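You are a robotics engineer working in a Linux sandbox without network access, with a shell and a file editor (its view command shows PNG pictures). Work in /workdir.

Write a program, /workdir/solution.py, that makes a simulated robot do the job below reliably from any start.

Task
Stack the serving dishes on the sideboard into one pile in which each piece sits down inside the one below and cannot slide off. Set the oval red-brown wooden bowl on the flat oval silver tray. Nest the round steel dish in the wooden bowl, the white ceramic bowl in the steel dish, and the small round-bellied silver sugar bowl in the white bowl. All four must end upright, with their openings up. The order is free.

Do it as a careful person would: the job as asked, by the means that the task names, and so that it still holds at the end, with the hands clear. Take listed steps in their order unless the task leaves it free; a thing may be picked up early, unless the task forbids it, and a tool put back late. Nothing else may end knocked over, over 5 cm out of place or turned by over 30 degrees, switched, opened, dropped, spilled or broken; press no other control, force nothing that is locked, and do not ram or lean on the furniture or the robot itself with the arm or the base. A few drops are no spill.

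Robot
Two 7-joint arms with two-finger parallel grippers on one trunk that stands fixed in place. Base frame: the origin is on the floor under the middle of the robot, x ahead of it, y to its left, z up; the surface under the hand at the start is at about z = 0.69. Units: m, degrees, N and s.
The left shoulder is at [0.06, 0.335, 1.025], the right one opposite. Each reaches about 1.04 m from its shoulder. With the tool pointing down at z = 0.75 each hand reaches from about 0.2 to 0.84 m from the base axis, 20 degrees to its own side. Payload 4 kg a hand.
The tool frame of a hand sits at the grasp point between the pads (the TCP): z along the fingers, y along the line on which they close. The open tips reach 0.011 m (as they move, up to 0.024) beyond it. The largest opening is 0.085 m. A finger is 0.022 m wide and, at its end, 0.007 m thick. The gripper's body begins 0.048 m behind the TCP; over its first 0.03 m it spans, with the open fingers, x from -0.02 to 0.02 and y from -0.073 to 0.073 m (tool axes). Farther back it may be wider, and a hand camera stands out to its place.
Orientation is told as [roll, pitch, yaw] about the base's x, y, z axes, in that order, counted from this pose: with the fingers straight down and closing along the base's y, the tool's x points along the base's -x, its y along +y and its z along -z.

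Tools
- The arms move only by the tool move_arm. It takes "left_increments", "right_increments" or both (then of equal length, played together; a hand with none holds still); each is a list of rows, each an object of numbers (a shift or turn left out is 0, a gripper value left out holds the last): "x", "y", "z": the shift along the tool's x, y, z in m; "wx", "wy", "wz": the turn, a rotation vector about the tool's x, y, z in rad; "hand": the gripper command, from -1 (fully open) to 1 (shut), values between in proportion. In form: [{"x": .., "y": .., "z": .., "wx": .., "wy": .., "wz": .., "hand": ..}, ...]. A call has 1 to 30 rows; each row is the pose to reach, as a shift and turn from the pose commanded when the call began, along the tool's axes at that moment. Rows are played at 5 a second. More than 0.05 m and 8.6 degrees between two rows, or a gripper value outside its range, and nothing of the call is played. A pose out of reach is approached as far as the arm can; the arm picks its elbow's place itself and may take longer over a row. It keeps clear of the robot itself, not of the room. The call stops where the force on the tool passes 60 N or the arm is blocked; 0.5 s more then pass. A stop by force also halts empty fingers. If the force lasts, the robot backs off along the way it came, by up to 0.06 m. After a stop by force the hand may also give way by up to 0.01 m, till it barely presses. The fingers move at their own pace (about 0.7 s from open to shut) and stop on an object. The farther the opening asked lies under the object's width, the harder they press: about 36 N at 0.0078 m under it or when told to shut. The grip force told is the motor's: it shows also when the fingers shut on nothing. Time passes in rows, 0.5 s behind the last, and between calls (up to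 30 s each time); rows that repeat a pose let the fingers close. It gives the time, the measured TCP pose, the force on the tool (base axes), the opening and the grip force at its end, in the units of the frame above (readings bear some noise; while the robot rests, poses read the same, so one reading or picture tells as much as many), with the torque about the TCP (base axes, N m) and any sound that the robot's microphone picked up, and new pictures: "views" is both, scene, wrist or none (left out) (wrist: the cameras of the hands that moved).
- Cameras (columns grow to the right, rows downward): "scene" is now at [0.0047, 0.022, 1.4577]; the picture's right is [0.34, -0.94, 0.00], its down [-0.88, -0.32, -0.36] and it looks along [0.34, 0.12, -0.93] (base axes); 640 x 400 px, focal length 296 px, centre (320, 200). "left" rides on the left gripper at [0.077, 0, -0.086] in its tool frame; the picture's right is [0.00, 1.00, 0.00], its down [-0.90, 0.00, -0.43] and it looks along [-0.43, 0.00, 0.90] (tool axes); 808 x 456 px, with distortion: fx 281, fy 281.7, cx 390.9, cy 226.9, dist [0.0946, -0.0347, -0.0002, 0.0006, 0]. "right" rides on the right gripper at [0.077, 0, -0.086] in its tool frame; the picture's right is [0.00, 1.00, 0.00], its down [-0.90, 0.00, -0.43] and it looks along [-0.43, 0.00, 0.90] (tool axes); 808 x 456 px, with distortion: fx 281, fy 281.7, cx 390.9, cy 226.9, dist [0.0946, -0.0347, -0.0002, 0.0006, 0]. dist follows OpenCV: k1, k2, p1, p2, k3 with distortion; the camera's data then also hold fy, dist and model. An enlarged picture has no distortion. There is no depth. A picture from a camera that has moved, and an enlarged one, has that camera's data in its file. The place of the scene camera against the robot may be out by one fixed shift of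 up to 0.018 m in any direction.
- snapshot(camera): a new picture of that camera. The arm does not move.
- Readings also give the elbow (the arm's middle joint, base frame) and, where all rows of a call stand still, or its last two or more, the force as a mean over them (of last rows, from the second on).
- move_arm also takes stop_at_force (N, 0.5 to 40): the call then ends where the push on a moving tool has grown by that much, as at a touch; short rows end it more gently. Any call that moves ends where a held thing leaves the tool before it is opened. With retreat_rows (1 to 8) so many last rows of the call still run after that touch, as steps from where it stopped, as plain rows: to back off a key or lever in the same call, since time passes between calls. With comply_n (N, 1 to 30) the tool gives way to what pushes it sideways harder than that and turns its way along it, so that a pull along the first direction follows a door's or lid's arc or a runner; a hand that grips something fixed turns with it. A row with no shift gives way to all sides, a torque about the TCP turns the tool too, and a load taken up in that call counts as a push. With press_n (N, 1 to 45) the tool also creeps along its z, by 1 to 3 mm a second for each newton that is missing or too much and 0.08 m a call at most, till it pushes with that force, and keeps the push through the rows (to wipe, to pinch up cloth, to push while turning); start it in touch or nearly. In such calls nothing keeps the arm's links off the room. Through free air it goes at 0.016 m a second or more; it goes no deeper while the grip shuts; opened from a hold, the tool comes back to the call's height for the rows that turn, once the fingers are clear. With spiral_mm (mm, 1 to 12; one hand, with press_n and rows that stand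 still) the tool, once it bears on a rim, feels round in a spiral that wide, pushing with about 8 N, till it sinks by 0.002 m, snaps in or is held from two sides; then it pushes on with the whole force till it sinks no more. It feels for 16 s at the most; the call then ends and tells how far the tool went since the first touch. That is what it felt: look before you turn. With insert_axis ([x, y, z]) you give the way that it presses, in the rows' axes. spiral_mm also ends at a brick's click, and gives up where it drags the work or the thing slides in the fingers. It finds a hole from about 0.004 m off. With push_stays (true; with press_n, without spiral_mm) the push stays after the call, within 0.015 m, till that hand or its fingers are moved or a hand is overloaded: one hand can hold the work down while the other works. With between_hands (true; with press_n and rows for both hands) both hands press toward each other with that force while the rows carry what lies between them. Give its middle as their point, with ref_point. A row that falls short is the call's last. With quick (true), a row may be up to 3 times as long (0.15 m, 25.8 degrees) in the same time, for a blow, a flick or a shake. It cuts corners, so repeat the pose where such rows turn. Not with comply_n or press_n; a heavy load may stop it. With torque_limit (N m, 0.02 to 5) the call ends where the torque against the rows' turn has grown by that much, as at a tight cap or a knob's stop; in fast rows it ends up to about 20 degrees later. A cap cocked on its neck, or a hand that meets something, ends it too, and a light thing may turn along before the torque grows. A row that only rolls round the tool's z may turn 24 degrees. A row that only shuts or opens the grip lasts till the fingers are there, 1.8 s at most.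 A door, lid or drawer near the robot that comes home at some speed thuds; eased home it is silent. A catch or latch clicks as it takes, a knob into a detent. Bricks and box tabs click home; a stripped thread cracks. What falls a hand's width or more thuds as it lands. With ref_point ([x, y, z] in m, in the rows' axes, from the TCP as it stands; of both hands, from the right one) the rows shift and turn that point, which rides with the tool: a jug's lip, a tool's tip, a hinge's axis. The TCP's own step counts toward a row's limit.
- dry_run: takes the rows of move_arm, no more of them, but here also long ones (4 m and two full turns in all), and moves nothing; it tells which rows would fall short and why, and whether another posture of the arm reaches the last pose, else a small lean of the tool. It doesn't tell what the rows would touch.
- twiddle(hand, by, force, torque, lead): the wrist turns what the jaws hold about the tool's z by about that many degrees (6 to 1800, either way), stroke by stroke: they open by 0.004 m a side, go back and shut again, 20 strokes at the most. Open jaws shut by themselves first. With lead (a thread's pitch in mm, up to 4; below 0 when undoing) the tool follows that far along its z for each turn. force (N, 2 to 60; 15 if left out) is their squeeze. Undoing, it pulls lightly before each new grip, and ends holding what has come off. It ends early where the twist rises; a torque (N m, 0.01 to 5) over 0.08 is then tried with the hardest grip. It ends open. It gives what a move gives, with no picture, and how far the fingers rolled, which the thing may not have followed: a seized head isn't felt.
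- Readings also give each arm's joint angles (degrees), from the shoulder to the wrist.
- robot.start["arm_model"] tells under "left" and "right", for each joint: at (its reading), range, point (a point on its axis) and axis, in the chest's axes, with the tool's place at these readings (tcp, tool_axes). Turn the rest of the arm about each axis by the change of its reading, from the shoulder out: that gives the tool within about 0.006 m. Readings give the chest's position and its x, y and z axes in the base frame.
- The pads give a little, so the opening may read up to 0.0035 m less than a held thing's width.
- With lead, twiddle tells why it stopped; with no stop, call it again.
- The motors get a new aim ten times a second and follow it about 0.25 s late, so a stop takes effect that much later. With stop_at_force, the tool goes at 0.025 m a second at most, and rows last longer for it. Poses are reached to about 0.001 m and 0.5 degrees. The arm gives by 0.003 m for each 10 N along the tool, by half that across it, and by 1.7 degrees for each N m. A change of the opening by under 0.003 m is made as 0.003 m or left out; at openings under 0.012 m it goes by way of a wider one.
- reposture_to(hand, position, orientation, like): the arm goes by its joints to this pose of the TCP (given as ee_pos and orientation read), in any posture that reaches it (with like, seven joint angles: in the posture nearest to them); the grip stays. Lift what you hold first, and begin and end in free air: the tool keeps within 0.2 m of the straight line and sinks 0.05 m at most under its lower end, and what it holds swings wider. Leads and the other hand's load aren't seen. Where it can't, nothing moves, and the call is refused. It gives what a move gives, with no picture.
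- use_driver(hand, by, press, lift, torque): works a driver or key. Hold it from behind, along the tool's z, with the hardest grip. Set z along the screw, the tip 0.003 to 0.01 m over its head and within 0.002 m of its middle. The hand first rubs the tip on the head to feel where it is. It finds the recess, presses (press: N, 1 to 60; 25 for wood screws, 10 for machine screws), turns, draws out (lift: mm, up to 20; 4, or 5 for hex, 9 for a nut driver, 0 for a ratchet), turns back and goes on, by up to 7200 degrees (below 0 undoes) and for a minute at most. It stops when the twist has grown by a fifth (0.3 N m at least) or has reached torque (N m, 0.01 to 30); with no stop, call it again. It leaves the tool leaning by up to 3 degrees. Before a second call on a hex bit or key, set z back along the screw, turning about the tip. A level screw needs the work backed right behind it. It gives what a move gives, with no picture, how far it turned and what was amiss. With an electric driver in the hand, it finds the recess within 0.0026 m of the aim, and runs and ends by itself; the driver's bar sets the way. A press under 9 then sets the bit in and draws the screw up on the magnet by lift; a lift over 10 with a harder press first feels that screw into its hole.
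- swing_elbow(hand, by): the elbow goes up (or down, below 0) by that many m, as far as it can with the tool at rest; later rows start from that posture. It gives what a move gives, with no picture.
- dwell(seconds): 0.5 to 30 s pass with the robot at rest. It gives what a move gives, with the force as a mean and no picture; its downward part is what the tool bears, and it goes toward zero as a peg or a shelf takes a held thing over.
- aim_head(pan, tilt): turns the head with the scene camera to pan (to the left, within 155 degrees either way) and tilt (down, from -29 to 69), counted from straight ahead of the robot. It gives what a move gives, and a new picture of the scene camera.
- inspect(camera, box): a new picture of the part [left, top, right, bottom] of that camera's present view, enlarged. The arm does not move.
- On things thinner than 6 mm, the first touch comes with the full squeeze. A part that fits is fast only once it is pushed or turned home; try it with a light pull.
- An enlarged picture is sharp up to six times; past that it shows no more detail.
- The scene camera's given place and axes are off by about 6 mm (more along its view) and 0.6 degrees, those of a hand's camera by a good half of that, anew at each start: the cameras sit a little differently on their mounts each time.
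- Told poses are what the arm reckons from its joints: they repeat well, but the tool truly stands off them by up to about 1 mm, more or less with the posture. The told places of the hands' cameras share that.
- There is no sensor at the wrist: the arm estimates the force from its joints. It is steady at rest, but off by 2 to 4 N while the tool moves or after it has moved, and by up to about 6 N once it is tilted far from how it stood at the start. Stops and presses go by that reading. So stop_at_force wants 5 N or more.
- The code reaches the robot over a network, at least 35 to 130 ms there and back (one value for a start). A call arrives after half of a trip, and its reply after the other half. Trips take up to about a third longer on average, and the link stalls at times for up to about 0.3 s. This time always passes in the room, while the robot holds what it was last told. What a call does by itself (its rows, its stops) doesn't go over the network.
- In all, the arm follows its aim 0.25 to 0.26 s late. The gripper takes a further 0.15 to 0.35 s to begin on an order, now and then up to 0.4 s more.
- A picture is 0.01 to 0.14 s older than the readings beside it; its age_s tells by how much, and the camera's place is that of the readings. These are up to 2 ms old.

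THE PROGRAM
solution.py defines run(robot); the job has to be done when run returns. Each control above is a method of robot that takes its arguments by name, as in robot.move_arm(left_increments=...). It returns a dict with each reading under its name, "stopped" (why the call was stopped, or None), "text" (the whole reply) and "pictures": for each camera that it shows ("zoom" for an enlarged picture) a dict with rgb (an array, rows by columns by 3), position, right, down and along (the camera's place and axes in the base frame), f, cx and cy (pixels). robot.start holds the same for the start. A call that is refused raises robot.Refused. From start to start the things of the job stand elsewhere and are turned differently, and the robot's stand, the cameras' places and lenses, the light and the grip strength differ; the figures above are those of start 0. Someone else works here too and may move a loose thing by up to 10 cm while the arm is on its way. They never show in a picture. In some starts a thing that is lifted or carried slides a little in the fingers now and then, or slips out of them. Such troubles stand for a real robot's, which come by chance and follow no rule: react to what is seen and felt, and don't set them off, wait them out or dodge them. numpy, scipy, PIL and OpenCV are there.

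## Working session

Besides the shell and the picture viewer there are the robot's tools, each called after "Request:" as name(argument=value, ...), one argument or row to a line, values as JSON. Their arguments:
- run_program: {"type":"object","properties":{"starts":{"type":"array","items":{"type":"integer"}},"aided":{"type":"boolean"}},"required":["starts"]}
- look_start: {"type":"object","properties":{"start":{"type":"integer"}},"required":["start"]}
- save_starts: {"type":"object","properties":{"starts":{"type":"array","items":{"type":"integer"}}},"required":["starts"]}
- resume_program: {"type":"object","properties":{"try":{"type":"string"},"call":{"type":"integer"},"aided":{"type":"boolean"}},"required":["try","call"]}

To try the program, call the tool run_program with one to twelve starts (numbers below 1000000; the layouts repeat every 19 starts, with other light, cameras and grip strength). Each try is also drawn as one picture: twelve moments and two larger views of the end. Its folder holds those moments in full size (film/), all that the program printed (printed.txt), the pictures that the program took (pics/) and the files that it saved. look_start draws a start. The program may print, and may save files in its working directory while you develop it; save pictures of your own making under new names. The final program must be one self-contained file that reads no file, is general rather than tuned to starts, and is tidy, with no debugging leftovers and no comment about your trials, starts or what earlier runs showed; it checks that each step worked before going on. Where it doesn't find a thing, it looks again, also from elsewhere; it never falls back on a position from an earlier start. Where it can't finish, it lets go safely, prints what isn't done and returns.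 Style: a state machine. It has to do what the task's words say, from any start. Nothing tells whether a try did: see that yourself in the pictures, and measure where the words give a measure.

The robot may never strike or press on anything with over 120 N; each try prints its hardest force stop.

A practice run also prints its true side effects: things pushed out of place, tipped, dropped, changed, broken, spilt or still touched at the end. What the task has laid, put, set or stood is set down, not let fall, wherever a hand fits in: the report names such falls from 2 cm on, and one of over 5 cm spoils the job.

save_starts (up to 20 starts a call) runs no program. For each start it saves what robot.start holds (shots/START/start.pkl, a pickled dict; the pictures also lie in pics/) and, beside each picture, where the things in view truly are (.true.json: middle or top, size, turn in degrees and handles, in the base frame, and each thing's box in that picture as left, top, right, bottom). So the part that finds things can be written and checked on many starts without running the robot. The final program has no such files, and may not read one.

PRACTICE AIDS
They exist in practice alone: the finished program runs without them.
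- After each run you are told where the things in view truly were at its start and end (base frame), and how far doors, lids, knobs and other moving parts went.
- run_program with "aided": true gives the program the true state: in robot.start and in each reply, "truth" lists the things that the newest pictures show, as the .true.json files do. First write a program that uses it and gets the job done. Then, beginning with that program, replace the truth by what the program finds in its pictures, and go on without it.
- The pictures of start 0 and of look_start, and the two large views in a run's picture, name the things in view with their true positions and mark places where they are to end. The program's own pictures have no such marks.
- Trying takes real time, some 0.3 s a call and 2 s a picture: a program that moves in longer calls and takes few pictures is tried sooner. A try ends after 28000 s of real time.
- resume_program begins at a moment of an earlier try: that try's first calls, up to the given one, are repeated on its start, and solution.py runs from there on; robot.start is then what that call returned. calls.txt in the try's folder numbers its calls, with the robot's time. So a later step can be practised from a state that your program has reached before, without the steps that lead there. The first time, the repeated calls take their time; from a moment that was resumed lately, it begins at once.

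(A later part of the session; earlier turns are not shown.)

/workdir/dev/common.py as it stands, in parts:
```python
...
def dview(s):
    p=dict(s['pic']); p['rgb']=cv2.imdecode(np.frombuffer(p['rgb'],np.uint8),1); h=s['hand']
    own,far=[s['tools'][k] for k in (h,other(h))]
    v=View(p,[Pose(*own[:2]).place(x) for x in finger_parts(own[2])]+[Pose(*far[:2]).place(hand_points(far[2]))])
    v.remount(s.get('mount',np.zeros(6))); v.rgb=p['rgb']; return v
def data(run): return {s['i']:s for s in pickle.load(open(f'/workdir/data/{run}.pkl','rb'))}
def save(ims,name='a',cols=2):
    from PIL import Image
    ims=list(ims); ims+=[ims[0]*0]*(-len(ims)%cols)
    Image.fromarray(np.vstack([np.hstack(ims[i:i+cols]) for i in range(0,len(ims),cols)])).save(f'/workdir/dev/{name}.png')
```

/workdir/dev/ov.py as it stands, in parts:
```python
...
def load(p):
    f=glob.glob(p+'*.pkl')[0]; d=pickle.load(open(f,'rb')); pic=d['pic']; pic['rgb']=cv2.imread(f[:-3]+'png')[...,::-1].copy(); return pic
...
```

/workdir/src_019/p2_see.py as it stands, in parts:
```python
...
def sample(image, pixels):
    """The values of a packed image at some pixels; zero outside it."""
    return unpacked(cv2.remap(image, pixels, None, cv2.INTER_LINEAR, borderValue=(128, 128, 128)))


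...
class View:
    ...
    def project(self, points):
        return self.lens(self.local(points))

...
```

Request:
run_program(
  starts=[39,40,41,43,44,45],
  aided=true,
)

```text
start 39: the program ran to its end; ended at 705 s after 325 calls; force stops 0; side effects: sugar bowl tipped; sugar bowl on the floor; picture: runs/020_start39/film.png
truly, at the start (base frame, m): wooden bowl middle [0.394, -0.149, 0.719], turned -98.0 degrees; silver tray middle [0.381, 0.176, 0.695], turned -92.0 degrees; steel parts dish middle [0.384, -0.452, 0.711], turned 4.0 degrees; wooden bowl top [0.394, -0.149, 0.698], turned -98.0 degrees; water bowl middle [0.591, -0.52, 0.719], turned -52.0 degrees; parts dish top [0.384, -0.452, 0.704], turned 4.0 degrees; silver sugar bowl middle [0.313, 0.469, 0.729], turned 76.0 degrees; water bowl top [0.591, -0.52, 0.695], turned -52.0 degrees; top left small parts cabinet drawer middle [0.559, -0.675, 0.938], slid to 0.0 (shut 0.0, open 0.125); sealed napkin carton middle [0.538, 0.085, 0.764], turned -87.0 degrees; moth sticker middle [0.315, -0.005, 0.691], its own corners [[0.31, 0.041, 0.69], [0.27, -0.017, 0.69], [0.319, -0.051, 0.69], [0.359, 0.006, 0.69]], 100% lying open; second left small parts cabinet drawer middle [0.559, -0.675, 0.865], slid to 0.0 (shut 0.0, open 0.125); napkin stand middle [0.538, 0.09, 0.767], turned -87.0 degrees; candle lantern middle [0.6, -0.147, 0.792], turned -86.0 degrees; pillar candle middle [0.6, -0.147, 0.751], turned -90.0 degrees; top second small parts cabinet drawer middle [0.559, -0.772, 0.938], slid to 0.0 (shut 0.0, open 0.125)
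truly, at the end (base frame, m): wooden bowl middle [0.386, 0.173, 0.722], turned -90.0 degrees; silver tray middle [0.381, 0.175, 0.695], turned -92.0 degrees; steel parts dish middle [0.385, 0.17, 0.737], turned -7.0 degrees; wooden bowl top [0.386, 0.173, 0.701], turned -90.0 degrees; water bowl middle [0.386, 0.175, 0.759], turned -32.0 degrees; parts dish top [0.385, 0.168, 0.731], turned -7.0 degrees; silver sugar bowl middle [0.18, 0.572, 0.039], turned 119.0 degrees; water bowl top [0.386, 0.17, 0.735], turned -32.0 degrees; loudspeaker middle [0.549, 0.364, 0.825], turned -93.0 degrees; speaker volume knob middle [0.455, 0.399, 0.736], turned to 0.0 degrees (shut 0.0, open 270.0); pepper shaker middle [0.552, -0.331, 0.734], turned -90.0 degrees; salt shaker middle [0.564, -0.281, 0.734], turned -90.0 degrees
truly, parts that move: top left small parts cabinet drawer slides from 0 (shut) to 125 (open) mm: 0 at the start, 0 to 0 on the way, 0 at the end; second left small parts cabinet drawer slides from 0 (shut) to 125 (open) mm: 0 at the start, 0 to 0 on the way, 0 at the end; top second small parts cabinet drawer slides from 0 (shut) to 125 (open) mm: 0 at the start, 0 to 0 on the way, 0 at the end; third left small parts cabinet drawer slides from 0 (shut) to 125 (open) mm: 0 at the start, 0 to 0 on the way, 0 at the end; speaker volume knob turns from 0 (shut) to 270 (open) degrees: 0 at the start, 0 to 0 on the way, 0 at the end; second second small parts cabinet drawer slides from 0 (shut) to 125 (open) mm: 0 at the start, 0 to 0 on the way, 0 at the end; top third small parts cabinet drawer slides from 0 (shut) to 125 (open) mm: 0 at the start, 0 to 0 on the way, 0 at the end; top sideboard drawer slides from 0 (shut) to 300 (open) mm: 0 at the start,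 0 to 0 on the way, 0 at the end
The wooden bowl slipped out.
The wooden bowl slipped out.
The steel dish slipped out.
The steel dish doesn't sit right.
The white bowl slipped out.
The white bowl has to go to a free spot first.
The steel dish doesn't sit right.
The sugar bowl slipped out.
Not found: sugar bowl, steel dish

start 40: the program ran to its end; ended at 634 s after 287 calls; force stops 0; side effects: sugar bowl tipped; picture: runs/020_start40/film.png
truly, at the start (base frame, m): wooden bowl middle [0.334, -0.183, 0.719], turned -88.0 degrees; silver tray middle [0.364, 0.237, 0.695], turned -85.0 degrees; steel parts dish middle [0.358, -0.51, 0.711], turned -58.0 degrees; wooden bowl top [0.334, -0.183, 0.698], turned -88.0 degrees; water bowl middle [0.606, -0.483, 0.719], turned -140.0 degrees; parts dish top [0.358, -0.51, 0.704], turned -58.0 degrees; silver sugar bowl middle [0.365, 0.482, 0.729], turned 11.0 degrees; water bowl top [0.606, -0.483, 0.695], turned -140.0 degrees; top left small parts cabinet drawer middle [0.559, -0.675, 0.938], slid to 0.0 (shut 0.0, open 0.125); second left small parts cabinet drawer middle [0.559, -0.675, 0.865], slid to 0.0 (shut 0.0, open 0.125); top second small parts cabinet drawer middle [0.559, -0.772, 0.938], slid to 0.0 (shut 0.0, open 0.125); third left small parts cabinet drawer middle [0.559, -0.675, 0.792], slid to 0.0 (shut 0.0, open 0.125); second second small parts cabinet drawer middle [0.559, -0.772, 0.865], slid to 0.0 (shut 0.0, open 0.125); bottom left small parts cabinet drawer middle [0.559, -0.675, 0.719], slid to 0.0 (shut 0.0, open 0.125); third second small parts cabinet drawer middle [0.559, -0.772, 0.792], slid to 0.0 (shut 0.0, open 0.125); sealed napkin carton middle [0.538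, 0.085, 0.764], turned -87.0 degrees
truly, at the end (base frame, m): wooden bowl middle [0.37, 0.245, 0.722], turned 92.0 degrees; silver tray middle [0.364, 0.236, 0.695], turned -85.0 degrees; steel parts dish middle [0.369, 0.242, 0.738], turned -27.0 degrees; wooden bowl top [0.37, 0.245, 0.701], turned 92.0 degrees; water bowl middle [0.37, 0.238, 0.763], turned -97.0 degrees; parts dish top [0.369, 0.242, 0.731], turned -27.0 degrees; silver sugar bowl middle [0.366, 0.445, 0.724], turned 31.0 degrees; water bowl top [0.37, 0.239, 0.739], turned -97.0 degrees; loudspeaker middle [0.549, 0.364, 0.825], turned -93.0 degrees; speaker volume knob middle [0.455, 0.399, 0.736], turned to 0.0 degrees (shut 0.0, open 270.0); pepper shaker middle [0.552, -0.331, 0.734], turned -90.0 degrees; salt shaker middle [0.564, -0.281, 0.734], turned -90.0 degrees
truly, parts that move: top left small parts cabinet drawer slides from 0 (shut) to 125 (open) mm: 0 at the start, 0 to 0 on the way, 0 at the end; second left small parts cabinet drawer slides from 0 (shut) to 125 (open) mm: 0 at the start, 0 to 0 on the way, 0 at the end; top second small parts cabinet drawer slides from 0 (shut) to 125 (open) mm: 0 at the start, 0 to 0 on the way, 0 at the end; third left small parts cabinet drawer slides from 0 (shut) to 125 (open) mm: 0 at the start, 0 to 0 on the way, 0 at the end; second second small parts cabinet drawer slides from 0 (shut) to 125 (open) mm: 0 at the start, 0 to 0 on the way, 0 at the end; bottom left small parts cabinet drawer slides from 0 (shut) to 125 (open) mm: 0 at the start, 0 to 0 on the way, 0 at the end; third second small parts cabinet drawer slides from 0 (shut) to 125 (open) mm: 0 at the start, 0 to 0 on the way, 0 at the end; speaker volume knob turns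 from 0 (shut) to 270 (open) degrees: 0 at the start, 0 to 0 on the way, 0 at the end
The wooden bowl slipped out.
The wooden bowl doesn't sit right.
The steel dish slipped out.
The fingers met something at the steel dish.
The white bowl slipped out.
The sugar bowl slipped out.
Not found: sugar bowl

start 41: the program ran to its end; ended at 606 s after 291 calls; force stops 0; side effects: sugar bowl tipped; picture: runs/020_start41/film.png
truly, at the start (base frame, m): wooden bowl middle [0.394, -0.199, 0.719], turned -98.0 degrees; silver tray middle [0.381, 0.126, 0.695], turned -92.0 degrees; steel parts dish middle [0.342, -0.552, 0.711], turned -145.0 degrees; wooden bowl top [0.394, -0.199, 0.698], turned -98.0 degrees; water bowl middle [0.561, -0.587, 0.719], turned 104.0 degrees; parts dish top [0.342, -0.552, 0.704], turned -145.0 degrees; silver sugar bowl middle [0.36, 0.429, 0.729], turned 35.0 degrees; water bowl top [0.561, -0.587, 0.695], turned 104.0 degrees; top left small parts cabinet drawer middle [0.559, -0.725, 0.938], slid to 0.0 (shut 0.0, open 0.125); second left small parts cabinet drawer middle [0.559, -0.725, 0.865], slid to 0.0 (shut 0.0, open 0.125); third left small parts cabinet drawer middle [0.559, -0.725, 0.792], slid to 0.0 (shut 0.0, open 0.125); top second small parts cabinet drawer middle [0.559, -0.822, 0.938], slid to 0.0 (shut 0.0, open 0.125); second second small parts cabinet drawer middle [0.559, -0.822, 0.865], slid to 0.0 (shut 0.0, open 0.125); bottom left small parts cabinet drawer middle [0.559, -0.725, 0.719], slid to 0.0 (shut 0.0, open 0.125); pepper shaker middle [0.552, -0.381, 0.734], turned -90.0 degrees; third second small parts cabinet drawer middle [0.559, -0.822, 0.792], slid to 0.0 (shut 0.0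, open 0.125)
truly, at the end (base frame, m): wooden bowl middle [0.377, 0.136, 0.722], turned -103.0 degrees; silver tray middle [0.382, 0.126, 0.695], turned -92.0 degrees; steel parts dish middle [0.377, 0.138, 0.736], turned -131.0 degrees; water bowl middle [0.378, 0.137, 0.761], turned 158.0 degrees; parts dish top [0.377, 0.138, 0.729], turned -131.0 degrees; silver sugar bowl middle [0.394, 0.148, 0.771], turned -66.0 degrees; water bowl top [0.377, 0.135, 0.737], turned 158.0 degrees; loudspeaker middle [0.549, 0.314, 0.825], turned -93.0 degrees; speaker volume knob middle [0.455, 0.349, 0.736], turned to 0.0 degrees (shut 0.0, open 270.0); pepper shaker middle [0.552, -0.381, 0.734], turned -90.0 degrees; salt shaker middle [0.564, -0.331, 0.734], turned -90.0 degrees
truly, parts that move: top left small parts cabinet drawer slides from 0 (shut) to 125 (open) mm: 0 at the start, 0 to 0 on the way, 0 at the end; second left small parts cabinet drawer slides from 0 (shut) to 125 (open) mm: 0 at the start, 0 to 0 on the way, 0 at the end; third left small parts cabinet drawer slides from 0 (shut) to 125 (open) mm: 0 at the start, 0 to 0 on the way, 0 at the end; top second small parts cabinet drawer slides from 0 (shut) to 125 (open) mm: 0 at the start, 0 to 0 on the way, 0 at the end; second second small parts cabinet drawer slides from 0 (shut) to 125 (open) mm: 0 at the start, 0 to 0 on the way, 0 at the end; bottom left small parts cabinet drawer slides from 0 (shut) to 125 (open) mm: 0 at the start, 0 to 0 on the way, 0 at the end; third second small parts cabinet drawer slides from 0 (shut) to 125 (open) mm: 0 at the start, 0 to 0 on the way, 0 at the end; speaker volume knob turns from 0 (shut) to 270 (open) degrees: 0 at the start, 0 to 0 on the way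, 0 at the end
The fingers met something at the steel dish.
The steel dish slipped out.
The wooden bowl doesn't sit right.
The white bowl slipped out.
The white bowl doesn't sit right.
The sugar bowl slipped out.
Not found: sugar bowl

start 43: the program ran to its end; ended at 601 s after 285 calls; force stops 0; side effects: sugar bowl tipped; picture: runs/020_start43/film.png
truly, at the start (base frame, m): wooden bowl middle [0.428, -0.177, 0.719], turned 90.0 degrees; silver tray middle [0.431, 0.126, 0.695], turned -92.0 degrees; steel parts dish middle [0.399, -0.48, 0.711], turned -126.0 degrees; wooden bowl top [0.428, -0.177, 0.698], turned 90.0 degrees; water bowl middle [0.61, -0.53, 0.719], turned -90.0 degrees; parts dish top [0.399, -0.48, 0.704], turned -126.0 degrees; silver sugar bowl middle [0.386, 0.374, 0.729], turned -95.0 degrees; water bowl top [0.61, -0.53, 0.695], turned -90.0 degrees; top left small parts cabinet drawer middle [0.609, -0.725, 0.938], slid to 0.0 (shut 0.0, open 0.125); second left small parts cabinet drawer middle [0.609, -0.725, 0.865], slid to 0.0 (shut 0.0, open 0.125); sealed napkin carton middle [0.587, 0.035, 0.764], turned -87.0 degrees; top second small parts cabinet drawer middle [0.609, -0.822, 0.938], slid to 0.0 (shut 0.0, open 0.125); third left small parts cabinet drawer middle [0.609, -0.725, 0.792], slid to 0.0 (shut 0.0, open 0.125); napkin stand middle [0.588, 0.04, 0.767], turned -87.0 degrees; moth sticker middle [0.365, -0.055, 0.691], its own corners [[0.36, -0.009, 0.69], [0.32, -0.067, 0.69], [0.369, -0.101, 0.69], [0.409, -0.044, 0.69]], 100% lying open; candle lantern middle [0.65, -0.197, 0.792], turned -86.0 degrees
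truly, at the end (base frame, m): wooden bowl middle [0.431, 0.129, 0.722], turned 88.0 degrees; silver tray middle [0.431, 0.126, 0.695], turned -92.0 degrees; steel parts dish middle [0.431, 0.129, 0.735], turned -169.0 degrees; water bowl middle [0.431, 0.132, 0.757], turned -40.0 degrees; parts dish top [0.431, 0.129, 0.728], turned -169.0 degrees; silver sugar bowl middle [0.426, 0.15, 0.767], turned -125.0 degrees; water bowl top [0.432, 0.13, 0.733], turned -40.0 degrees; loudspeaker middle [0.599, 0.314, 0.825], turned -93.0 degrees; speaker volume knob middle [0.505, 0.349, 0.736], turned to 0.0 degrees (shut 0.0, open 270.0)
truly, parts that move: top left small parts cabinet drawer slides from 0 (shut) to 125 (open) mm: 0 at the start, 0 to 0 on the way, 0 at the end; second left small parts cabinet drawer slides from 0 (shut) to 125 (open) mm: 0 at the start, 0 to 0 on the way, 0 at the end; top second small parts cabinet drawer slides from 0 (shut) to 125 (open) mm: 0 at the start, 0 to 0 on the way, 0 at the end; third left small parts cabinet drawer slides from 0 (shut) to 125 (open) mm: 0 at the start, 0 to 0 on the way, 0 at the end; speaker volume knob turns from 0 (shut) to 270 (open) degrees: 0 at the start, 0 to 0 on the way, 0 at the end; second second small parts cabinet drawer slides from 0 (shut) to 125 (open) mm: 0 at the start, 0 to 0 on the way, 0 at the end; top sideboard drawer slides from 0 (shut) to 300 (open) mm: 0 at the start, 0 to 0 on the way, 0 at the end; window end sideboard door turns from 0 (shut) to 100 (open) degrees: 0 at the start, 0 to 0 on the way, 0 at the end
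The wooden bowl slipped out.
The wooden bowl doesn't sit right.
The steel dish slipped out.
The fingers met something at the steel dish.
The white bowl slipped out.
The sugar bowl slipped out.
Not found: sugar bowl

start 44: the program ran to its end; ended at 628 s after 291 calls; force stops 0; side effects: none; picture: runs/020_start44/film.png
truly, at the start (base frame, m): wooden bowl middle [0.394, -0.099, 0.719], turned -98.0 degrees; silver tray middle [0.381, 0.226, 0.695], turned -92.0 degrees; steel parts dish middle [0.369, -0.598, 0.711], turned 71.0 degrees; wooden bowl top [0.394, -0.099, 0.698], turned -98.0 degrees; water bowl middle [0.589, -0.434, 0.719], turned -88.0 degrees; parts dish top [0.369, -0.598, 0.704], turned 71.0 degrees; silver sugar bowl middle [0.376, 0.455, 0.729], turned -108.0 degrees; water bowl top [0.589, -0.434, 0.695], turned -88.0 degrees; top left small parts cabinet drawer middle [0.559, -0.625, 0.938], slid to 0.0 (shut 0.0, open 0.125); second left small parts cabinet drawer middle [0.559, -0.625, 0.865], slid to 0.0 (shut 0.0, open 0.125); third left small parts cabinet drawer middle [0.559, -0.625, 0.792], slid to 0.0 (shut 0.0, open 0.125); top second small parts cabinet drawer middle [0.559, -0.722, 0.938], slid to 0.0 (shut 0.0, open 0.125); second second small parts cabinet drawer middle [0.559, -0.722, 0.865], slid to 0.0 (shut 0.0, open 0.125); bottom left small parts cabinet drawer middle [0.559, -0.625, 0.719], slid to 0.0 (shut 0.0, open 0.125); third second small parts cabinet drawer middle [0.559, -0.722, 0.792], slid to 0.0 (shut 0.0, open 0.125); sealed napkin carton middle [0.538, 0.135, 0.764], turned -87.0 degrees
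truly, at the end (base frame, m): wooden bowl middle [0.383, 0.218, 0.722], turned -95.0 degrees; silver tray middle [0.38, 0.225, 0.695], turned -92.0 degrees; steel parts dish middle [0.383, 0.223, 0.739], turned 72.0 degrees; wooden bowl top [0.383, 0.218, 0.701], turned -95.0 degrees; water bowl middle [0.383, 0.21, 0.767], turned -5.0 degrees; parts dish top [0.383, 0.224, 0.732], turned 72.0 degrees; silver sugar bowl middle [0.379, 0.205, 0.781], turned -121.0 degrees; water bowl top [0.383, 0.21, 0.742], turned -5.0 degrees; loudspeaker middle [0.549, 0.414, 0.825], turned -93.0 degrees; speaker volume knob middle [0.455, 0.449, 0.736], turned to 0.0 degrees (shut 0.0, open 270.0); sealed napkin carton middle [0.546, 0.134, 0.764], turned -83.0 degrees; pepper shaker middle [0.552, -0.28, 0.734], turned -90.0 degrees; top left small parts cabinet drawer middle [0.559, -0.625, 0.938], slid to 0.0 (shut 0.0, open 0.125); salt shaker middle [0.564, -0.231, 0.734], turned -90.0 degrees
truly, parts that move: top left small parts cabinet drawer slides from 0 (shut) to 125 (open) mm: 0 at the start, 0 to 0 on the way, 0 at the end; second left small parts cabinet drawer slides from 0 (shut) to 125 (open) mm: 0 at the start, 0 to 0 on the way, 0 at the end; third left small parts cabinet drawer slides from 0 (shut) to 125 (open) mm: 0 at the start, 0 to 0 on the way, 0 at the end; top second small parts cabinet drawer slides from 0 (shut) to 125 (open) mm: 0 at the start, 0 to 0 on the way, 0 at the end; second second small parts cabinet drawer slides from 0 (shut) to 125 (open) mm: 0 at the start, 0 to 0 on the way, 0 at the end; bottom left small parts cabinet drawer slides from 0 (shut) to 125 (open) mm: 0 at the start, 0 to 0 on the way, 0 at the end; third second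 small parts cabinet drawer slides from 0 (shut) to 125 (open) mm: 0 at the start, 0 to 0 on the way, 0 at the end; speaker volume knob turns from 0 (shut) to 270 (open) degrees: 0 at the start, 0 to 0 on the way, 0 at the end
The wooden bowl slipped out.
The white bowl slipped out.
The white bowl isn't where it was.
The white bowl isn't where it was.
The white bowl isn't where it was.
The sugar bowl slipped out.
The pile is complete.

start 45: the program ran to its end; ended at 1454 s after 658 calls; force stops 0; side effects: none; picture: runs/020_start45/film.png
truly, at the start (base frame, m): wooden bowl middle [0.314, -0.202, 0.719], turned 66.0 degrees; silver tray middle [0.331, 0.176, 0.695], turned -92.0 degrees; steel parts dish middle [0.32, -0.543, 0.711], turned 34.0 degrees; wooden bowl top [0.314, -0.202, 0.698], turned 66.0 degrees; water bowl middle [0.561, -0.543, 0.719], turned 78.0 degrees; parts dish top [0.32, -0.543, 0.704], turned 34.0 degrees; silver sugar bowl middle [0.349, 0.534, 0.729], turned -77.0 degrees; water bowl top [0.561, -0.543, 0.695], turned 78.0 degrees; top left small parts cabinet drawer middle [0.509, -0.675, 0.938], slid to 0.0 (shut 0.0, open 0.125); second left small parts cabinet drawer middle [0.509, -0.675, 0.865], slid to 0.0 (shut 0.0, open 0.125); third left small parts cabinet drawer middle [0.509, -0.675, 0.792], slid to 0.0 (shut 0.0, open 0.125); sealed napkin carton middle [0.488, 0.085, 0.764], turned -87.0 degrees; top second small parts cabinet drawer middle [0.509, -0.772, 0.938], slid to 0.0 (shut 0.0, open 0.125); candle lantern middle [0.55, -0.147, 0.792], turned -86.0 degrees; pillar candle middle [0.55, -0.147, 0.751], turned -90.0 degrees; napkin stand middle [0.488, 0.09, 0.767], turned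 -87.0 degrees
truly, at the end (base frame, m): wooden bowl middle [0.326, 0.213, 0.722], turned -92.0 degrees; silver tray middle [0.325, 0.211, 0.695], turned -94.0 degrees; steel parts dish middle [0.326, 0.212, 0.738], turned 76.0 degrees; wooden bowl top [0.326, 0.213, 0.701], turned -92.0 degrees; water bowl middle [0.325, 0.21, 0.765], turned 139.0 degrees; parts dish top [0.326, 0.213, 0.732], turned 76.0 degrees; silver sugar bowl middle [0.361, 0.393, 0.737], turned -18.0 degrees; water bowl top [0.325, 0.211, 0.74], turned 139.0 degrees; loudspeaker middle [0.499, 0.364, 0.825], turned -93.0 degrees; speaker volume knob middle [0.405, 0.399, 0.736], turned to 0.1 degrees (shut 0.0, open 270.0); pepper shaker middle [0.513, -0.322, 0.734], turned -88.0 degrees; salt shaker middle [0.514, -0.281, 0.734], turned -90.0 degrees; sealed napkin carton middle [0.488, 0.085, 0.764], turned -87.0 degrees; candle lantern middle [0.55, -0.147, 0.792], turned -86.0 degrees; pillar candle middle [0.55, -0.147, 0.751], turned -90.0 degrees; top left small parts cabinet drawer middle [0.509, -0.675, 0.938], slid to 0.0 (shut 0.0, open 0.125)
truly, parts that move: top left small parts cabinet drawer slides from 0 (shut) to 125 (open) mm: 0 at the start, 0 to 0 on the way, 0 at the end; second left small parts cabinet drawer slides from 0 (shut) to 125 (open) mm: 0 at the start, 0 to 0 on the way, 0 at the end; third left small parts cabinet drawer slides from 0 (shut) to 125 (open) mm: 0 at the start, 0 to 0 on the way, 0 at the end; top second small parts cabinet drawer slides from 0 (shut) to 125 (open) mm: 0 at the start, 0 to 0 on the way, 0 at the end; second second small parts cabinet drawer slides from 0 (shut) to 125 (open) mm: 0 at the start, 0 to 0 on the way, 0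 at the end; bottom left small parts cabinet drawer slides from 0 (shut) to 125 (open) mm: 0 at the start, 0 to 0 on the way, 0 at the end; speaker volume knob turns from 0 (shut) to 270 (open) degrees: 0 at the start, 0 to 0.1 on the way, 0.1 at the end; top third small parts cabinet drawer slides from 0 (shut) to 125 (open) mm: 0 at the start, 0 to 0 on the way, 0 at the end
The wooden bowl slipped out.
The steel dish isn't where it was.
The steel dish slipped out.
The wooden bowl doesn't sit right.
The wooden bowl doesn't go down.
The wooden bowl doesn't sit right.
The wooden bowl isn't to be seen.
The wooden bowl doesn't sit right.
The wooden bowl isn't where it was.
The wooden bowl doesn't sit right.
The white bowl slipped out.
The white bowl has to go to a free spot first.
The steel dish doesn't sit right.
The fingers missed the steel dish.
The steel dish has to go to a free spot first.
The sugar bowl slipped out.
Not found: sugar bowl
```

```bash
cd /workdir; for s in 39 40 41 43 44 45; do echo == $s; grep -o "FAULT[^|]*" runs/020_start$s/trace.txt; python - <<E
import pickle
log=pickle.load(open('runs/020_start$s/log.pkl','rb'))
t={}
for n,k,r in log:
    for x in r.get('truth') or []: t[x['name']]=x
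print(t['silver sugar bowl'])
E
done
```

```text
== 39
FAULT wood let go 0.081 from the target at [0.386 0.1   0.776] -> [0.382, 0.105, 0.726] tilt 4
FAULT steel let go 0.032 from the target at [0.385 0.144 0.811] -> [0.385, 0.15, 0.744] tilt 24
FAULT white let go 0.032 from the target at [0.384 0.143 0.836] -> [0.385, 0.143, 0.766] tilt 6
FAULT sugar let go 0.086 from the target at [0.362 0.26  0.885] -> [0.18, 0.572, 0.039] tilt 180
{'name': 'silver sugar bowl', 'centre': [0.18, 0.572, 0.039], 'size': [0.113, 0.089, 0.077], 'yaw': 119.0, 'tilt': 180, 'foot_top_z': [0.0, 0.077]}
== 40
FAULT wood let go 0.061 from the target at [0.363 0.176 0.777] -> [0.367, 0.178, 0.725] tilt 3
FAULT steel let go 0.138 from the target at [0.381 0.105 0.81 ] -> [0.397, 0.061, 0.728] tilt 28
FAULT white let go 0.102 from the target at [0.388 0.142 0.837] -> [0.39, 0.135, 0.78] tilt 9
FAULT sugar let go 0.153 from the target at [0.352 0.37  0.885] -> [0.366, 0.445, 0.724] tilt 60
{'name': 'silver sugar bowl', 'centre': [0.366, 0.445, 0.724], 'size': [0.113, 0.089, 0.077], 'yaw': 31.0, 'tilt': 60, 'foot_top_z': [0.642, 0.805]}
== 41
FAULT wood let go 0.066 from the target at [0.383 0.064 0.777] -> [0.387, 0.065, 0.725] tilt 4
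FAULT steel let go 0.136 from the target at [0.407 0.    0.811] -> [0.427, -0.029, 0.717] tilt 9
FAULT white let go 0.049 from the target at [0.381 0.089 0.836] -> [0.379, 0.096, 0.768] tilt 12
FAULT sugar let go 0.068 from the target at [0.364 0.191 0.885] -> [0.394, 0.148, 0.771] tilt 55
{'name': 'silver sugar bowl', 'centre': [0.394, 0.148, 0.771], 'size': [0.113, 0.089, 0.077], 'yaw': -66.0, 'tilt': 55, 'foot_top_z': [0.69, 0.852]}
== 43
FAULT wood let go 0.036 from the target at [0.431 0.097 0.789] -> [0.421, 0.092, 0.722] tilt 0
FAULT steel let go 0.129 from the target at [0.425 0.001 0.811] -> [0.427, -0.068, 0.729] tilt 29
FAULT white let go 0.113 from the target at [0.444 0.031 0.836] -> [0.443, 0.032, 0.781] tilt 0
FAULT sugar let go 0.039 from the target at [0.425 0.164 0.885] -> [0.426, 0.15, 0.767] tilt 59
{'name': 'silver sugar bowl', 'centre': [0.426, 0.15, 0.767], 'size': [0.113, 0.089, 0.077], 'yaw': -125.0, 'tilt': 59, 'foot_top_z': [0.691, 0.842]}
== 44
FAULT wood let go 0.055 from the target at [0.383 0.176 0.796] -> [0.371, 0.176, 0.722] tilt 0
FAULT steel let go 0.083 from the target at [0.394 0.143 0.811] -> [0.4, 0.142, 0.771] tilt 7
FAULT white let go 0.121 from the target at [0.401 0.104 0.836] -> [0.433, 0.06, 0.746] tilt 42
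FAULT sugar let go 0.114 from the target at [0.379 0.438 0.837] -> [0.336, 0.472, 0.729] tilt 0
{'name': 'silver sugar bowl', 'centre': [0.379, 0.205, 0.781], 'size': [0.113, 0.089, 0.077], 'yaw': -121.0, 'tilt': 1, 'foot_top_z': [0.741, 0.82]}
== 45
FAULT wood let go 0.096 from the target at [0.33  0.083 0.777] -> [0.328, 0.091, 0.727] tilt 5
FAULT steel let go 0.141 from the target at [0.323 0.036 0.811] -> [0.323, 0.041, 0.772] tilt 1
FAULT white let go 0.061 from the target at [0.336 0.155 0.836] -> [0.332, 0.165, 0.767] tilt 16
FAULT sugar let go 0.124 from the target at [0.337 0.339 0.885] -> [0.361, 0.393, 0.737] tilt 29
{'name': 'silver sugar bowl', 'centre': [0.361, 0.393, 0.737], 'size': [0.113, 0.089, 0.077], 'yaw': -18.0, 'tilt': 29, 'foot_top_z': [0.676, 0.797]}
```

```bash
cd /workdir; cut -c1-330 runs/020_start45/trace.txt | grep -v " GRIP " | sed -n 1,200p | awk '!/CARRY/ || />>>|FAULT|!!/' | cut -c1-300
```

```text
 24  61s SWEEP  sugar 1.18/4.5 0.62/4.7 0.59/6.5 e2,2,-1 y-1 | white 1.62/4.4 0.68/4.1 1.61/4.3 e-1,0,0 | steel 1.68/4.1 0.70/3.6 0.53/2.1 e-1,1,0 | wood 1.38/5.9 0.63/5.9 0.69/5.1 e1,1,0 y-1 | tray 1.64/6.5 0.74/3.4 0.76/3.6 e1,1,1
 28  99s CHOOSE right wood->tray side 133->155 yaw -125->-102
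 33 109s REACH  1.35/0.8 e0,2,0 y0 | 1.25/0.7 e0,-2,0 y-0
 44 124s CARRY  HELD 1.25,1.35,1.35,1.23/1.2 e0,-5,-4 t3/0 y-6 lean-16 pitch-1 deep18 | tray 1.38/1.2 e1,2,1 | FAULT wood let go 0.096 from the target at [0.33  0.083 0.777] -> [0.328, 0.091, 0.727] tilt 5
 44 124s CARRY  >>> The wooden bowl slipped out.
 55 145s SURVEY sugar 1.31/2.0 e0,3,-1 y-1 | white 1.35/1.2 e0,0,0 | steel 1.45/1.4 e-1,1,0 | wood 1.21/3.9 e1,-3,-5 t0/5 y-1 | tray c0.88 1.51/1.8 e1,0,1
 58 154s CHOOSE right wood->tray side -156->-159 yaw -78->-82
 63 165s REACH  1.45/0.7 e6,-6,-5 t0/5 y4 | 1.25/0.6 e12,-14,-5 t0/5 y2
 71 174s LOWER  w0.0064 Fz-3
 84 200s SURVEY sugar 1.26/2.0 e1,2,-1 y-1 | white 1.39/1.3 e0,1,0 | steel 1.61/1.4 e-1,2,0 | wood 1.36/3.7 e1,-1,0 y-0 | tray c1.27 c1.25 e1,0,1
 87 208s CHOOSE right steel->wood side 0->-101 yaw -90->-191
 90 213s REACH  0.04/0.9 e2,68,0 | **MOVED@89 steel parts dish [0.32, -0.543, 0.711]->[0.319, -0.598, 0.711] yaw 34.0->30.0 tilt 0 | **MOVED@90 steel parts dish [0.319, -0.598, 0.711]->[0.319, -0.614, 0.711] yaw 30.0->31.0 tilt 0 | >>> The steel dish isn't where it was.
 97 228s SURVEY sugar 1.31/1.0 e2,2,-1 y-1 | white 1.72/0.9 e-1,0,0 | steel 0.43/1.0 1.57/1.0 0.58/1.0 0.68/0.9 0.18/2.0 e0,2,0 | wood 1.41/1.9 e0,-2,0 y0 | tray c1.28 c1.24 e1,0,1
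100 236s CHOOSE right steel->wood side 30->-101 yaw -60->-191
105 247s REACH  1.47/0.9 e-1,-1,0 | 1.29/0.8 e-2,-4,0
119 269s CARRY  HELD 1.41,1.42,1.41,1.23/1.5 e-1,2,0 t1/1 lean-20 pitch-0 deep22 | wood 1.38/1.3 e0,2,0 y1 | **MOVED@119 wooden bowl [0.33, 0.176, 0.722]->[0.331, 0.183, 0.722] yaw 80.0->78.0 tilt 0 | FAULT steel let go 0.141 from the target at [0.323 0.036 0.811] -> [0.323, 0.041, 0.772] tilt 1
122 272s CARRY  HELD 1.05,1.23,1.46,1.46/1.5 e-1,3,0 t1/1 lean-18 pitch1 deep3 | wood 1.44/1.4 e0,3,0 y0 | **MOVED@122 wooden bowl [0.331, 0.183, 0.722]->[0.327, 0.192, 0.722] yaw 78.0->63.0 tilt 0 | !!@122  row 4 (right hand): the held thing left the tool; the commanded 
122 272s CARRY  >>> The steel dish slipped out.
135 296s SURVEY sugar 1.06/2.5 1.06/2.5 1.06/2.5 0.52/2.0 0.34/3.1 e1,2,-1 y-1 | white 1.32/1.4 e2,-1,0 | steel 0.57/3.9 0.59/3.9 0.51/3.9 0.43/3.6 0.23/3.5 NONE | wood 1.50/2.6 e2,2,0 y3 | tray c0.83 c0.81 e1,0,1
159 355s SWEEP  sugar 1.15/4.5 e1,2,-1 y-1 | white 1.60/4.3 e0,1,0 | steel 0.54/6.3 0.95/6.5 0.69/3.7 0.57/2.1 0.11/6.0 e-1,-4,-19 t27/40 | wood 1.42/4.9 e2,2,0 y1 | tray c1.28 c1.28 e1,0,1
163 375s CHOOSE >>> The wooden bowl doesn't sit right. | right wood->tray side -164->-140 yaw -95->-71
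168 387s REACH  1.26/0.7 e1,0,0 y-0 | 1.34/0.6 e2,0,0 y-3
177 402s LOWER  !!@176  row 22 (right hand): the force on the tool changed by as much as | w0.0056 Fz-5
181 410s LOWER  **MOVED@180 silver tray [0.332, 0.173, 0.695]->[0.332, 0.165, 0.695] yaw -93.0->-95.0 tilt 0 | **MOVED@180 steel parts dish [0.314, 0.016, 0.718]->[0.309, 0.009, 0.718] yaw -58.0->-61.0 tilt 11 | !!@180  row 22 (right hand): the force on the tool changed by as much as | w0.0056 Fz-6
185 418s LOWER  !!@184  row 22 (right hand): the force on the tool changed by as much as | w0.0056 Fz-5
189 426s LOWER  !!@188  row 20 (right hand): the force on the tool changed by as much as | >>> The wooden bowl doesn't go down. | w0.0056 Fz-4
196 438s LOWER  w0.0056 Fz1
209 470s SURVEY sugar 1.29/2.0 e1,1,-1 y-1 | white 1.30/1.3 e0,0,0 | steel 0.94/3.4 1.35/3.4 0.41/2.3 0.97/3.3 0.12/3.9 e0,1,1 t10/10 | wood 1.46/3.0 e0,0,-3 t0/3 y0 | tray c1.16 c1.23 e0,2,1
212 481s CHOOSE >>> The wooden bowl doesn't sit right. | right wood->tray side -165->-145 yaw -96->-75
217 492s REACH  1.33/0.7 e-2,-5,-3 t0/3 y1 | 1.23/0.5 e4,-7,-3 t0/3 y1
225 508s LOWER  **MOVED@225 steel parts dish [0.308, 0.005, 0.718]->[0.308, -0.008, 0.717] yaw -59.0->-56.0 tilt 9 | **MOVED@225 moth sticker [0.264, -0.005, 0.69]->[0.263, -0.019, 0.691] yaw None->None tilt None | !!@225  row 26 (right hand): the force on the tool changed by as much as | w0.0077 Fz
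238 533s SURVEY sugar 1.30/2.0 e2,1,-1 y-1 | white 1.36/1.3 e0,0,0 | steel 0.92/3.1 0.92/3.1 0.86/3.1 0.34/2.6 0.10/3.9 e0,0,-6 t0/9 | wood 1.48/3.0 e-1,-2,-3 t0/3 y-1 | tray c1.19 c1.19 e0,2,1
241 544s CHOOSE left steel->wood side -105->-108 yaw 165->162
246 554s REACH  0.96/0.9 e0,3,-6 t0/9 | 1.52/0.8 e0,5,-3 t10/9
259 562s CARRY  HELD 1.20,1.23,1.21,1.18/0.9 e-2,2,2 t1/2 lean-22 pitch-1 deep22 | wood 0.61/1.0 0.65/0.7 0.53/0.8 0.60/0.8 NONE | >>> The wooden bowl isn't to be seen.
265 584s LOWER  !!@265  row 27 (left hand): the force on the tool changed by as much as  | w0.0051 Fz-0
278 609s SURVEY sugar 0.86/1.5 0.86/1.5 0.50/1.5 0.48/1.0 0.40/3.0 e2,1,-1 y-1 | white 1.64/1.6 e1,0,0 | steel 1.37/3.1 e1,2,0 | wood 0.38/2.7 1.00/2.8 0.63/3.0 0.70/2.4 e1,-2,-7 t0/6 y-0 | tray c0.53 0.83/1.1 1.11/1.2 0.84/1.1 0.48/2.0 e1,1,1
283 626s CHOOSE dry:right(row 30: the arm would meet the other arm; short | >>> The wooden bowl doesn't sit right. | right wood->tray side -57->154 yaw 46->-104
287 638s REACH  1.27/0.8 e-16,8,-7 t0/6 y6 | >>> The wooden bowl isn't where it was.
296 661s SURVEY sugar 1.27/1.0 e1,2,-1 y-1 | white 1.79/0.9 e2,-1,0 | steel 1.45/2.0 e1,1,0 | wood 1.24/1.6 e2,-2,-7 t0/6 y-1 | tray c1.62 1.33/0.8 e1,0,1
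301 671s CHOOSE dry:right(row 30: the arm would meet the other arm; short | >>> The wooden bowl doesn't sit right. | right wood->tray side -57->153 yaw 45->-105
307 687s REACH  0.90/0.8 e-2,4,-7 t0/6 y-4 | 0.81/0.7 e-1,-2,-7 t0/6 y-7
319 710s LOWER  w0.0056 Fz-4
324 716s RELEASE SHORT@322 (row 4: the arm would meet the other arm; short by 0.007 m and 0.0 degrees)
333 738s SURVEY sugar 1.34/2.0 e1,1,-1 y-1 | white 1.78/0.9 e1,-1,0 | steel 1.44/2.8 e1,1,0 | wood 1.28/3.1 e2,-1,-3 y-1 | tray c1.18 c1.19 e1,0,1
336 747s CHOOSE right steel->wood side -75->-90 yaw 15->0
341 759s REACH  1.45/0.9 e2,1,0 | 1.35/0.8 e1,4,0
349 774s LOWER  w0.0029 Fz-2
362 801s SURVEY sugar 1.09/3.0 1.10/3.0 1.09/3.0 0.39/2.5 0.39/3.1 e2,1,-1 y-4 | white 1.43/1.3 e1,-1,0 | steel 1.47/3.8 e0,0,-1 t0/1 | wood c0.94 c0.84 e0,-2,-3 y-1 | tray c1.05 c1.04 e1,0,1
365 812s CHOOSE right white->steel side 120->-164 yaw -150->-74
370 823s REACH  1.57/0.9 e0,0,0 | 1.42/0.8 e0,-2,0
384 846s CARRY  HELD 1.62,1.63,1.63,1.47/1.4 e0,-1,-1 t0/1 lean-13 pitch1 deep24 | steel 1.61/1.0 e0,0,-1 t0/1 | **MOVED@382 steel parts dish [0.329, 0.21, 0.739]->[0.328, 0.218, 0.74] yaw -76.0->-76.0 tilt 23 | FAULT white let go 0.061 from the target at [0.336 0.155 0.836] -> [0.332, 0.165, 0.767]
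384 846s CARRY  >>> The white bowl slipped out.
396 869s SURVEY sugar 1.30/2.0 e0,2,-1 y-1 | white 0.99/3.9 0.64/4.0 0.65/4.0 0.56/3.9 1.63/3.9 e0,0,0 t16/16 | steel 1.31/1.8 e1,1,-2 t23/23 | wood 0.93/1.4 0.89/1.5 0.58/1.8 0.66/1.7 e1,-3,-3 y-1 | tray c1.17 c1.17 e1,0,1
399 883s CHOOSE >>> The white bowl has to go to a free spot first. | left white->None side -75->-75 yaw 15->15
404 895s REACH  1.75/0.9 e2,1,0 t16/16 | 1.69/0.8 e2,1,0 t16/16
412 909s LOWER  w0.0029 Fz2
426 937s SURVEY sugar 0.93/1.5 0.93/1.5 0.60/1.0 0.93/1.5 0.46/1.8 e0,2,-1 y-1 | white 1.60/3.1 e2,0,0 | steel 1.54/2.5 e1,1,1 t23/23 | wood 0.84/1.7 0.71/1.9 0.50/1.8 0.50/1.5 e1,-3,-3 y-1 | tray c1.26 c1.23 e1,0,1
429 951s CHOOSE >>> The steel dish doesn't sit right. | right steel->wood side -123->-105 yaw -29->-15
434 963s REACH  1.49/0.9 e0,0,0 t23/23 | 1.07/0.8 e-1,-1,-1 t14/13
438 974s RELEASE **MOVED@436 wooden bowl [0.334, 0.222, 0.723]->[0.319, 0.172, 0.782] yaw -87.0->-86.0 tilt 2
446 993s SURVEY **MOVED@439 wooden bowl [0.319, 0.172, 0.782]->[0.46, -0.342, 1.036] yaw -86.0->-172.0 tilt 41 | **MOVED@439 steel parts dish [0.321, 0.17, 0.802]->[0.47, -0.349, 1.054] yaw -79.0->-172.0 tilt 22 | **MOVED@440 wooden bowl [0.46, -0.342, 1.036]->[0.326, -0.357, 1.034] yaw -172.0->142.
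471 1054s SWEEP  sugar 1.16/4.5 e1,2,-1 y-1 | white 1.63/6.5 e0,1,0 | steel 0.43/6.0 1.57/5.8 0.63/2.5 0.63/4.3 0.52/6.1 e0,1,0 t22/23 | wood 0.05/5.9 1.18/5.0 0.55/4.3 0.45/4.1 e0,0,0 y-0 | tray c-0.00 1.63/6.4 e1,2,1
475 1080s CHOOSE >>> The steel dish has to go to a free spot first. | right steel->None side 45->45 yaw -42->-45
480 1091s REACH  1.71/0.9 e0,-1,1 t24/23 | 1.61/0.8 e0,-1,1 t23/23
488 1105s LOWER  w0.0040 Fz0
501 1136s SURVEY sugar 1.31/2.0 e1,2,-1 y-1 | white 1.66/3.0 e0,1,0 | steel 1.53/2.7 e1,-1,0 | wood 1.43/2.9 e2,-1,0 y1 | tray c0.05 1.69/3.0 e1,1,1
504 1145s CHOOSE right wood->tray side 110->-143 yaw -181->-73
509 1154s REACH  1.49/0.7 e0,1,0 y-1 | 1.31/0.6 e-4,0,0 y-2
520 1175s LOWER  !!@520  row 22 (right hand): the force on the tool changed by as much as | w0.0051 Fz-2
534 1203s SURVEY sugar 1.25/2.0 e1,2,-1 y-1 | white 1.64/3.1 e0,1,0 | steel 1.68/1.5 e1,1,0 | wood 1.38/3.4 e1,0,0 y-1 | tray c1.11 c1.13 e1,1,1
537 1211s CHOOSE right steel->wood side -15->-93 yaw -105->-183
542 1221s REACH  1.53/0.9 e-2,-1,0 | 1.33/0.8 e-4,-1,0
556 1243s LOWER  w0.0035 Fz1
570 1272s SURVEY sugar 1.07/2.8 1.08/2.8 1.08/2.8 0.38/2.1 0.46/2.5 e1,2,-1 y-1 | white 1.55/2.6 e-1,0,0 | steel 1.43/3.7 e0,1,-1 t0/2 | wood c0.91 c0.90 e0,1,0 y-1 | tray c1.00 c1.02 e1,1,1
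573 1284s CHOOSE left white->steel side -90->-93 yaw 0->-3
578 1296s REACH  1.66/0.9 e2,1,0 | 1.57/0.8 e2,1,0
589 1313s LOWER  !!@589  row 18 (left hand): the force on the tool changed by as much as  | w0.0051 Fz-1
602 1340s SURVEY sugar 1.07/2.0 1.07/2.0 0.90/2.0 0.55/1.4 0.48/2.3 e2,0,-1 y-7 | white 1.40/3.1 e2,2,-5 t0/1 | steel  e2,-1,0 t0/3 | wood c0.80 c0.80 e0,1,0 y-1 | tray c1.12 c1.08 e1,1,1
605 1351s CHOOSE left sugar->white side 156->162 yaw 66->72
610 1361s REACH  1.41/0.9 e3,1,-1 y-7 | 1.25/0.7 e2,2,-1 y-7
621 1376s CARRY  HELD 0.96,1.03,0.98,0.92/1.1 e2,1,0 t0/1 y-8 lean15 pitch-0 deep22 | white 1.36/1.2 e2,6,-5 t0/1 | FAULT sugar let go 0.124 from the target at [0.337 0.339 0.885] -> [0.361, 0.393, 0.737] tilt 29
621 1376s CARRY  >>> The sugar bowl slipped out.
632 1397s SURVEY sugar 0.33/2.4 0.44/3.4 0.46/3.8 0.42/2.8 0.65/2.6 NONE | white 1.45/3.1 e2,3,-5 t0/1 | steel  e2,0,0 t0/3 | wood c0.80 c0.78 e0,1,0 y-1 | tray c1.27 c1.31 e1,1,1
658 1453s SWEEP  sugar 0.33/4.7 0.58/4.7 0.58/4.6 0.56/2.7 0.41/3.7 NONE | white 1.33/5.3 e1,2,-5 t0/1 | steel  e2,0,0 t0/3 | wood c0.82 c0.81 e0,1,0 y-1 | tray c0.84 c0.98 e1,1,1 | >>> Not found: sugar bowl
```

```bash
cd /workdir; cat dev/mkdata.py; python dev/mkdata.py 020_start39 020_start40 020_start41 020_start43 020_start44 020_start45 | cut -c1-60; for s in 39 40 41 43 45; do tail -2 runs/020_start$s/trace.txt | cut -c1-330; done
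```

```text
"""mkdata.py RUN..: all hand pictures of aided runs with truth and the mount correction -> data/RUN.pkl"""
exec(open('/workdir/dev/common.py').read())
import os; os.makedirs('/workdir/data',exist_ok=True)
for run in sys.argv[1:]:
    log=pickle.load(open(f'/workdir/runs/{run}/log.pkl','rb')); rd={}; out=[]; truth={}
    for i,(name,kw,rep) in enumerate(log):
        rd.update(rep); fresh={t['name']:t for t in rep.get('truth') or [] if 'centre' in t}; truth={**truth,**fresh}
        if name=='snapshot' and kw['camera'] in SIDE:
            h=kw['camera']; tools={k:(np.array(rd[k+'_ee_pos']),turn('xyz',rd[k+'_orientation'])@TOOL_DOWN,rd[k+'_grip_width']) for k in SIDE}
            out.append(dict(i=i,hand=h,pic=rep['pictures'][h],tools=tools,truth=truth,fresh=set(fresh)))
    M={}
    for h in SIDE:
        S=[s for s in out if s['hand']==h][:5]; M[h]=mount_error([dview(s) for s in S],Pose(*S[-1]['tools'][h][:2]))
    for s in out: s['mount']=M[s['hand']]
    pickle.dump(out,open(f'/workdir/data/{run}.pkl','wb')); print(run,len(out),{h:np.round(M[h]*1000,1).tolist() for h in M})
020_start39 114 {'left': [-3.7, 1.4, -0.0, 4.8, 4.4, -0.5], 
020_start40 101 {'left': [0.3, 1.7, 4.0, -3.1, -3.7, 4.6], '
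020_start41 103 {'left': [-2.0, 5.4, -1.4, -1.6, 2.8, 3.4], 
020_start43 99 {'left': [-0.9, 2.7, -0.3, -4.5, -5.4, -3.3],
020_start44 97 {'left': [-1.6, -2.1, 8.2, 5.9, 5.8, 6.3], 'r
020_start45 238 {'left': [-0.3, 3.1, -7.5, -2.7, 3.8, 8.8], 
299 646s SURVEY sugar 0.23/2.4 0.40/3.4 0.45/3.4 0.45/3.5 0.46/3.3 NONE | white 1.61/3.1 e0,1,0 t12/13 | steel 0.92/1.6 0.91/1.2 0.56/1.2 0.37/3.1 0.91/1.6 e1,5,1 t0/13 | wood c0.77 c0.71 e-1,1,0 y-4 | tray c1.49 c1.48 e1,3,1
325 705s SWEEP  sugar 0.12/5.2 0.64/4.5 0.61/4.5 0.64/2.6 0.27/6.0 NONE | white 1.51/5.2 e0,0,2 t12/13 | steel 0.68/1.8 0.88/2.1 0.64/4.3 0.53/6.1 0.74/3.1 NONE | wood c0.79 c0.76 e-1,1,0 y-4 | tray c1.20 c1.20 e1,3,1 | >>> Not found: sugar bowl, steel dish
261 578s SURVEY sugar 0.03/3.0 0.55/3.5 0.50/3.2 0.51/3.3 0.66/2.5 NONE | white 1.47/3.0 e0,0,-3 t0/2 | steel  e1,-3,0 t0/6 | wood c0.73 c0.73 e0,-4,0 y-3 | tray c1.09 c1.19 e0,1,1
287 634s SWEEP  sugar 0.15/4.7 0.62/4.5 0.61/4.4 0.47/6.5 0.31/4.1 NONE | white 1.49/5.4 e1,-1,-3 t0/2 | steel  e1,-3,0 t0/6 | wood c0.78 c0.71 e0,-4,0 y-3 | tray c1.07 c1.09 e0,1,1 | >>> Not found: sugar bowl
266 549s SURVEY sugar 0.31/3.3 0.65/3.6 0.48/3.9 0.56/3.7 0.63/3.5 NONE | white 0.78/3.2 0.37/3.5 0.35/3.2 0.10/3.4 0.73/3.2 e-2,-3,-1 t0/3 | steel  e-1,-6,2 t0/1 | wood c0.81 c0.76 e0,-4,0 y7 | tray c1.19 c1.22 e-1,0,1
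291 606s SWEEP  sugar 0.01/5.6 0.55/4.4 0.50/2.7 0.55/2.7 0.28/6.2 NONE | white 0.86/5.1 0.58/2.1 0.50/2.4 0.52/2.2 0.86/5.1 e1,-3,-1 t0/3 | steel  e-1,-6,2 t0/1 | wood c0.83 c0.69 e0,-4,0 y7 | tray c1.12 c1.11 e-1,0,1 | >>> Not found: sugar bowl
259 544s SURVEY sugar 0.11/3.8 0.54/3.8 0.58/3.6 0.50/3.4 0.48/3.7 NONE | white 0.98/3.4 0.55/3.0 0.84/3.2 0.19/3.3 0.99/3.4 e0,0,3 t0/6 | steel  e-1,1,3 t0/6 | wood c0.74 c0.80 e2,-1,0 y-1 | tray c1.41 c1.38 e1,0,1
285 601s SWEEP  sugar 0.13/6.2 0.56/4.2 0.61/2.6 0.54/4.1 0.34/6.0 NONE | white 1.09/5.5 0.62/5.6 0.50/5.7 0.47/2.2 1.08/5.5 e2,0,3 t0/6 | steel  e-1,1,3 t0/6 | wood c0.87 c0.84 e2,-1,0 y-1 | tray c1.15 c1.11 e1,0,1 | >>> Not found: sugar bowl
632 1397s SURVEY sugar 0.33/2.4 0.44/3.4 0.46/3.8 0.42/2.8 0.65/2.6 NONE | white 1.45/3.1 e2,3,-5 t0/1 | steel  e2,0,0 t0/3 | wood c0.80 c0.78 e0,1,0 y-1 | tray c1.27 c1.31 e1,1,1
658 1453s SWEEP  sugar 0.33/4.7 0.58/4.7 0.58/4.6 0.56/2.7 0.41/3.7 NONE | white 1.33/5.3 e1,2,-5 t0/1 | steel  e2,0,0 t0/3 | wood c0.82 c0.81 e0,1,0 y-1 | tray c0.84 c0.98 e1,1,1 | >>> Not found: sugar bowl
```

```bash
cd /workdir/dev; cat > t21.py <<'E'
from common import *
ims=[]
for run in ['020_start40','020_start41','020_start43','020_start45']:
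    D=data(run); ks=sorted(D)[-10:]; c=np.array(D[ks[-1]]['truth']['silver sugar bowl']['centre']); n=0
    for i in ks:
        v=dview(D[i]); px=v.project(c[None])[0]; d=np.linalg.norm(c-v.origin); r=int(281*0.1/d)+5
        if not (40<px[0]<770 and 40<px[1]<420) or sample(v.clear,px[None,None].astype(np.float32))[0,0]<.5 or n==4: continue
        im=cv2.getRectSubPix(v.rgb,(2*r,2*r),tuple(map(float,px))); ims.append(cv2.resize(im,(300,300),interpolation=cv2.INTER_CUBIC)); n+=1
    ims+=[ims[0]*0]*(4-n)
save(ims,cols=4)
E
python t21.py
```

```text
(no output)
```

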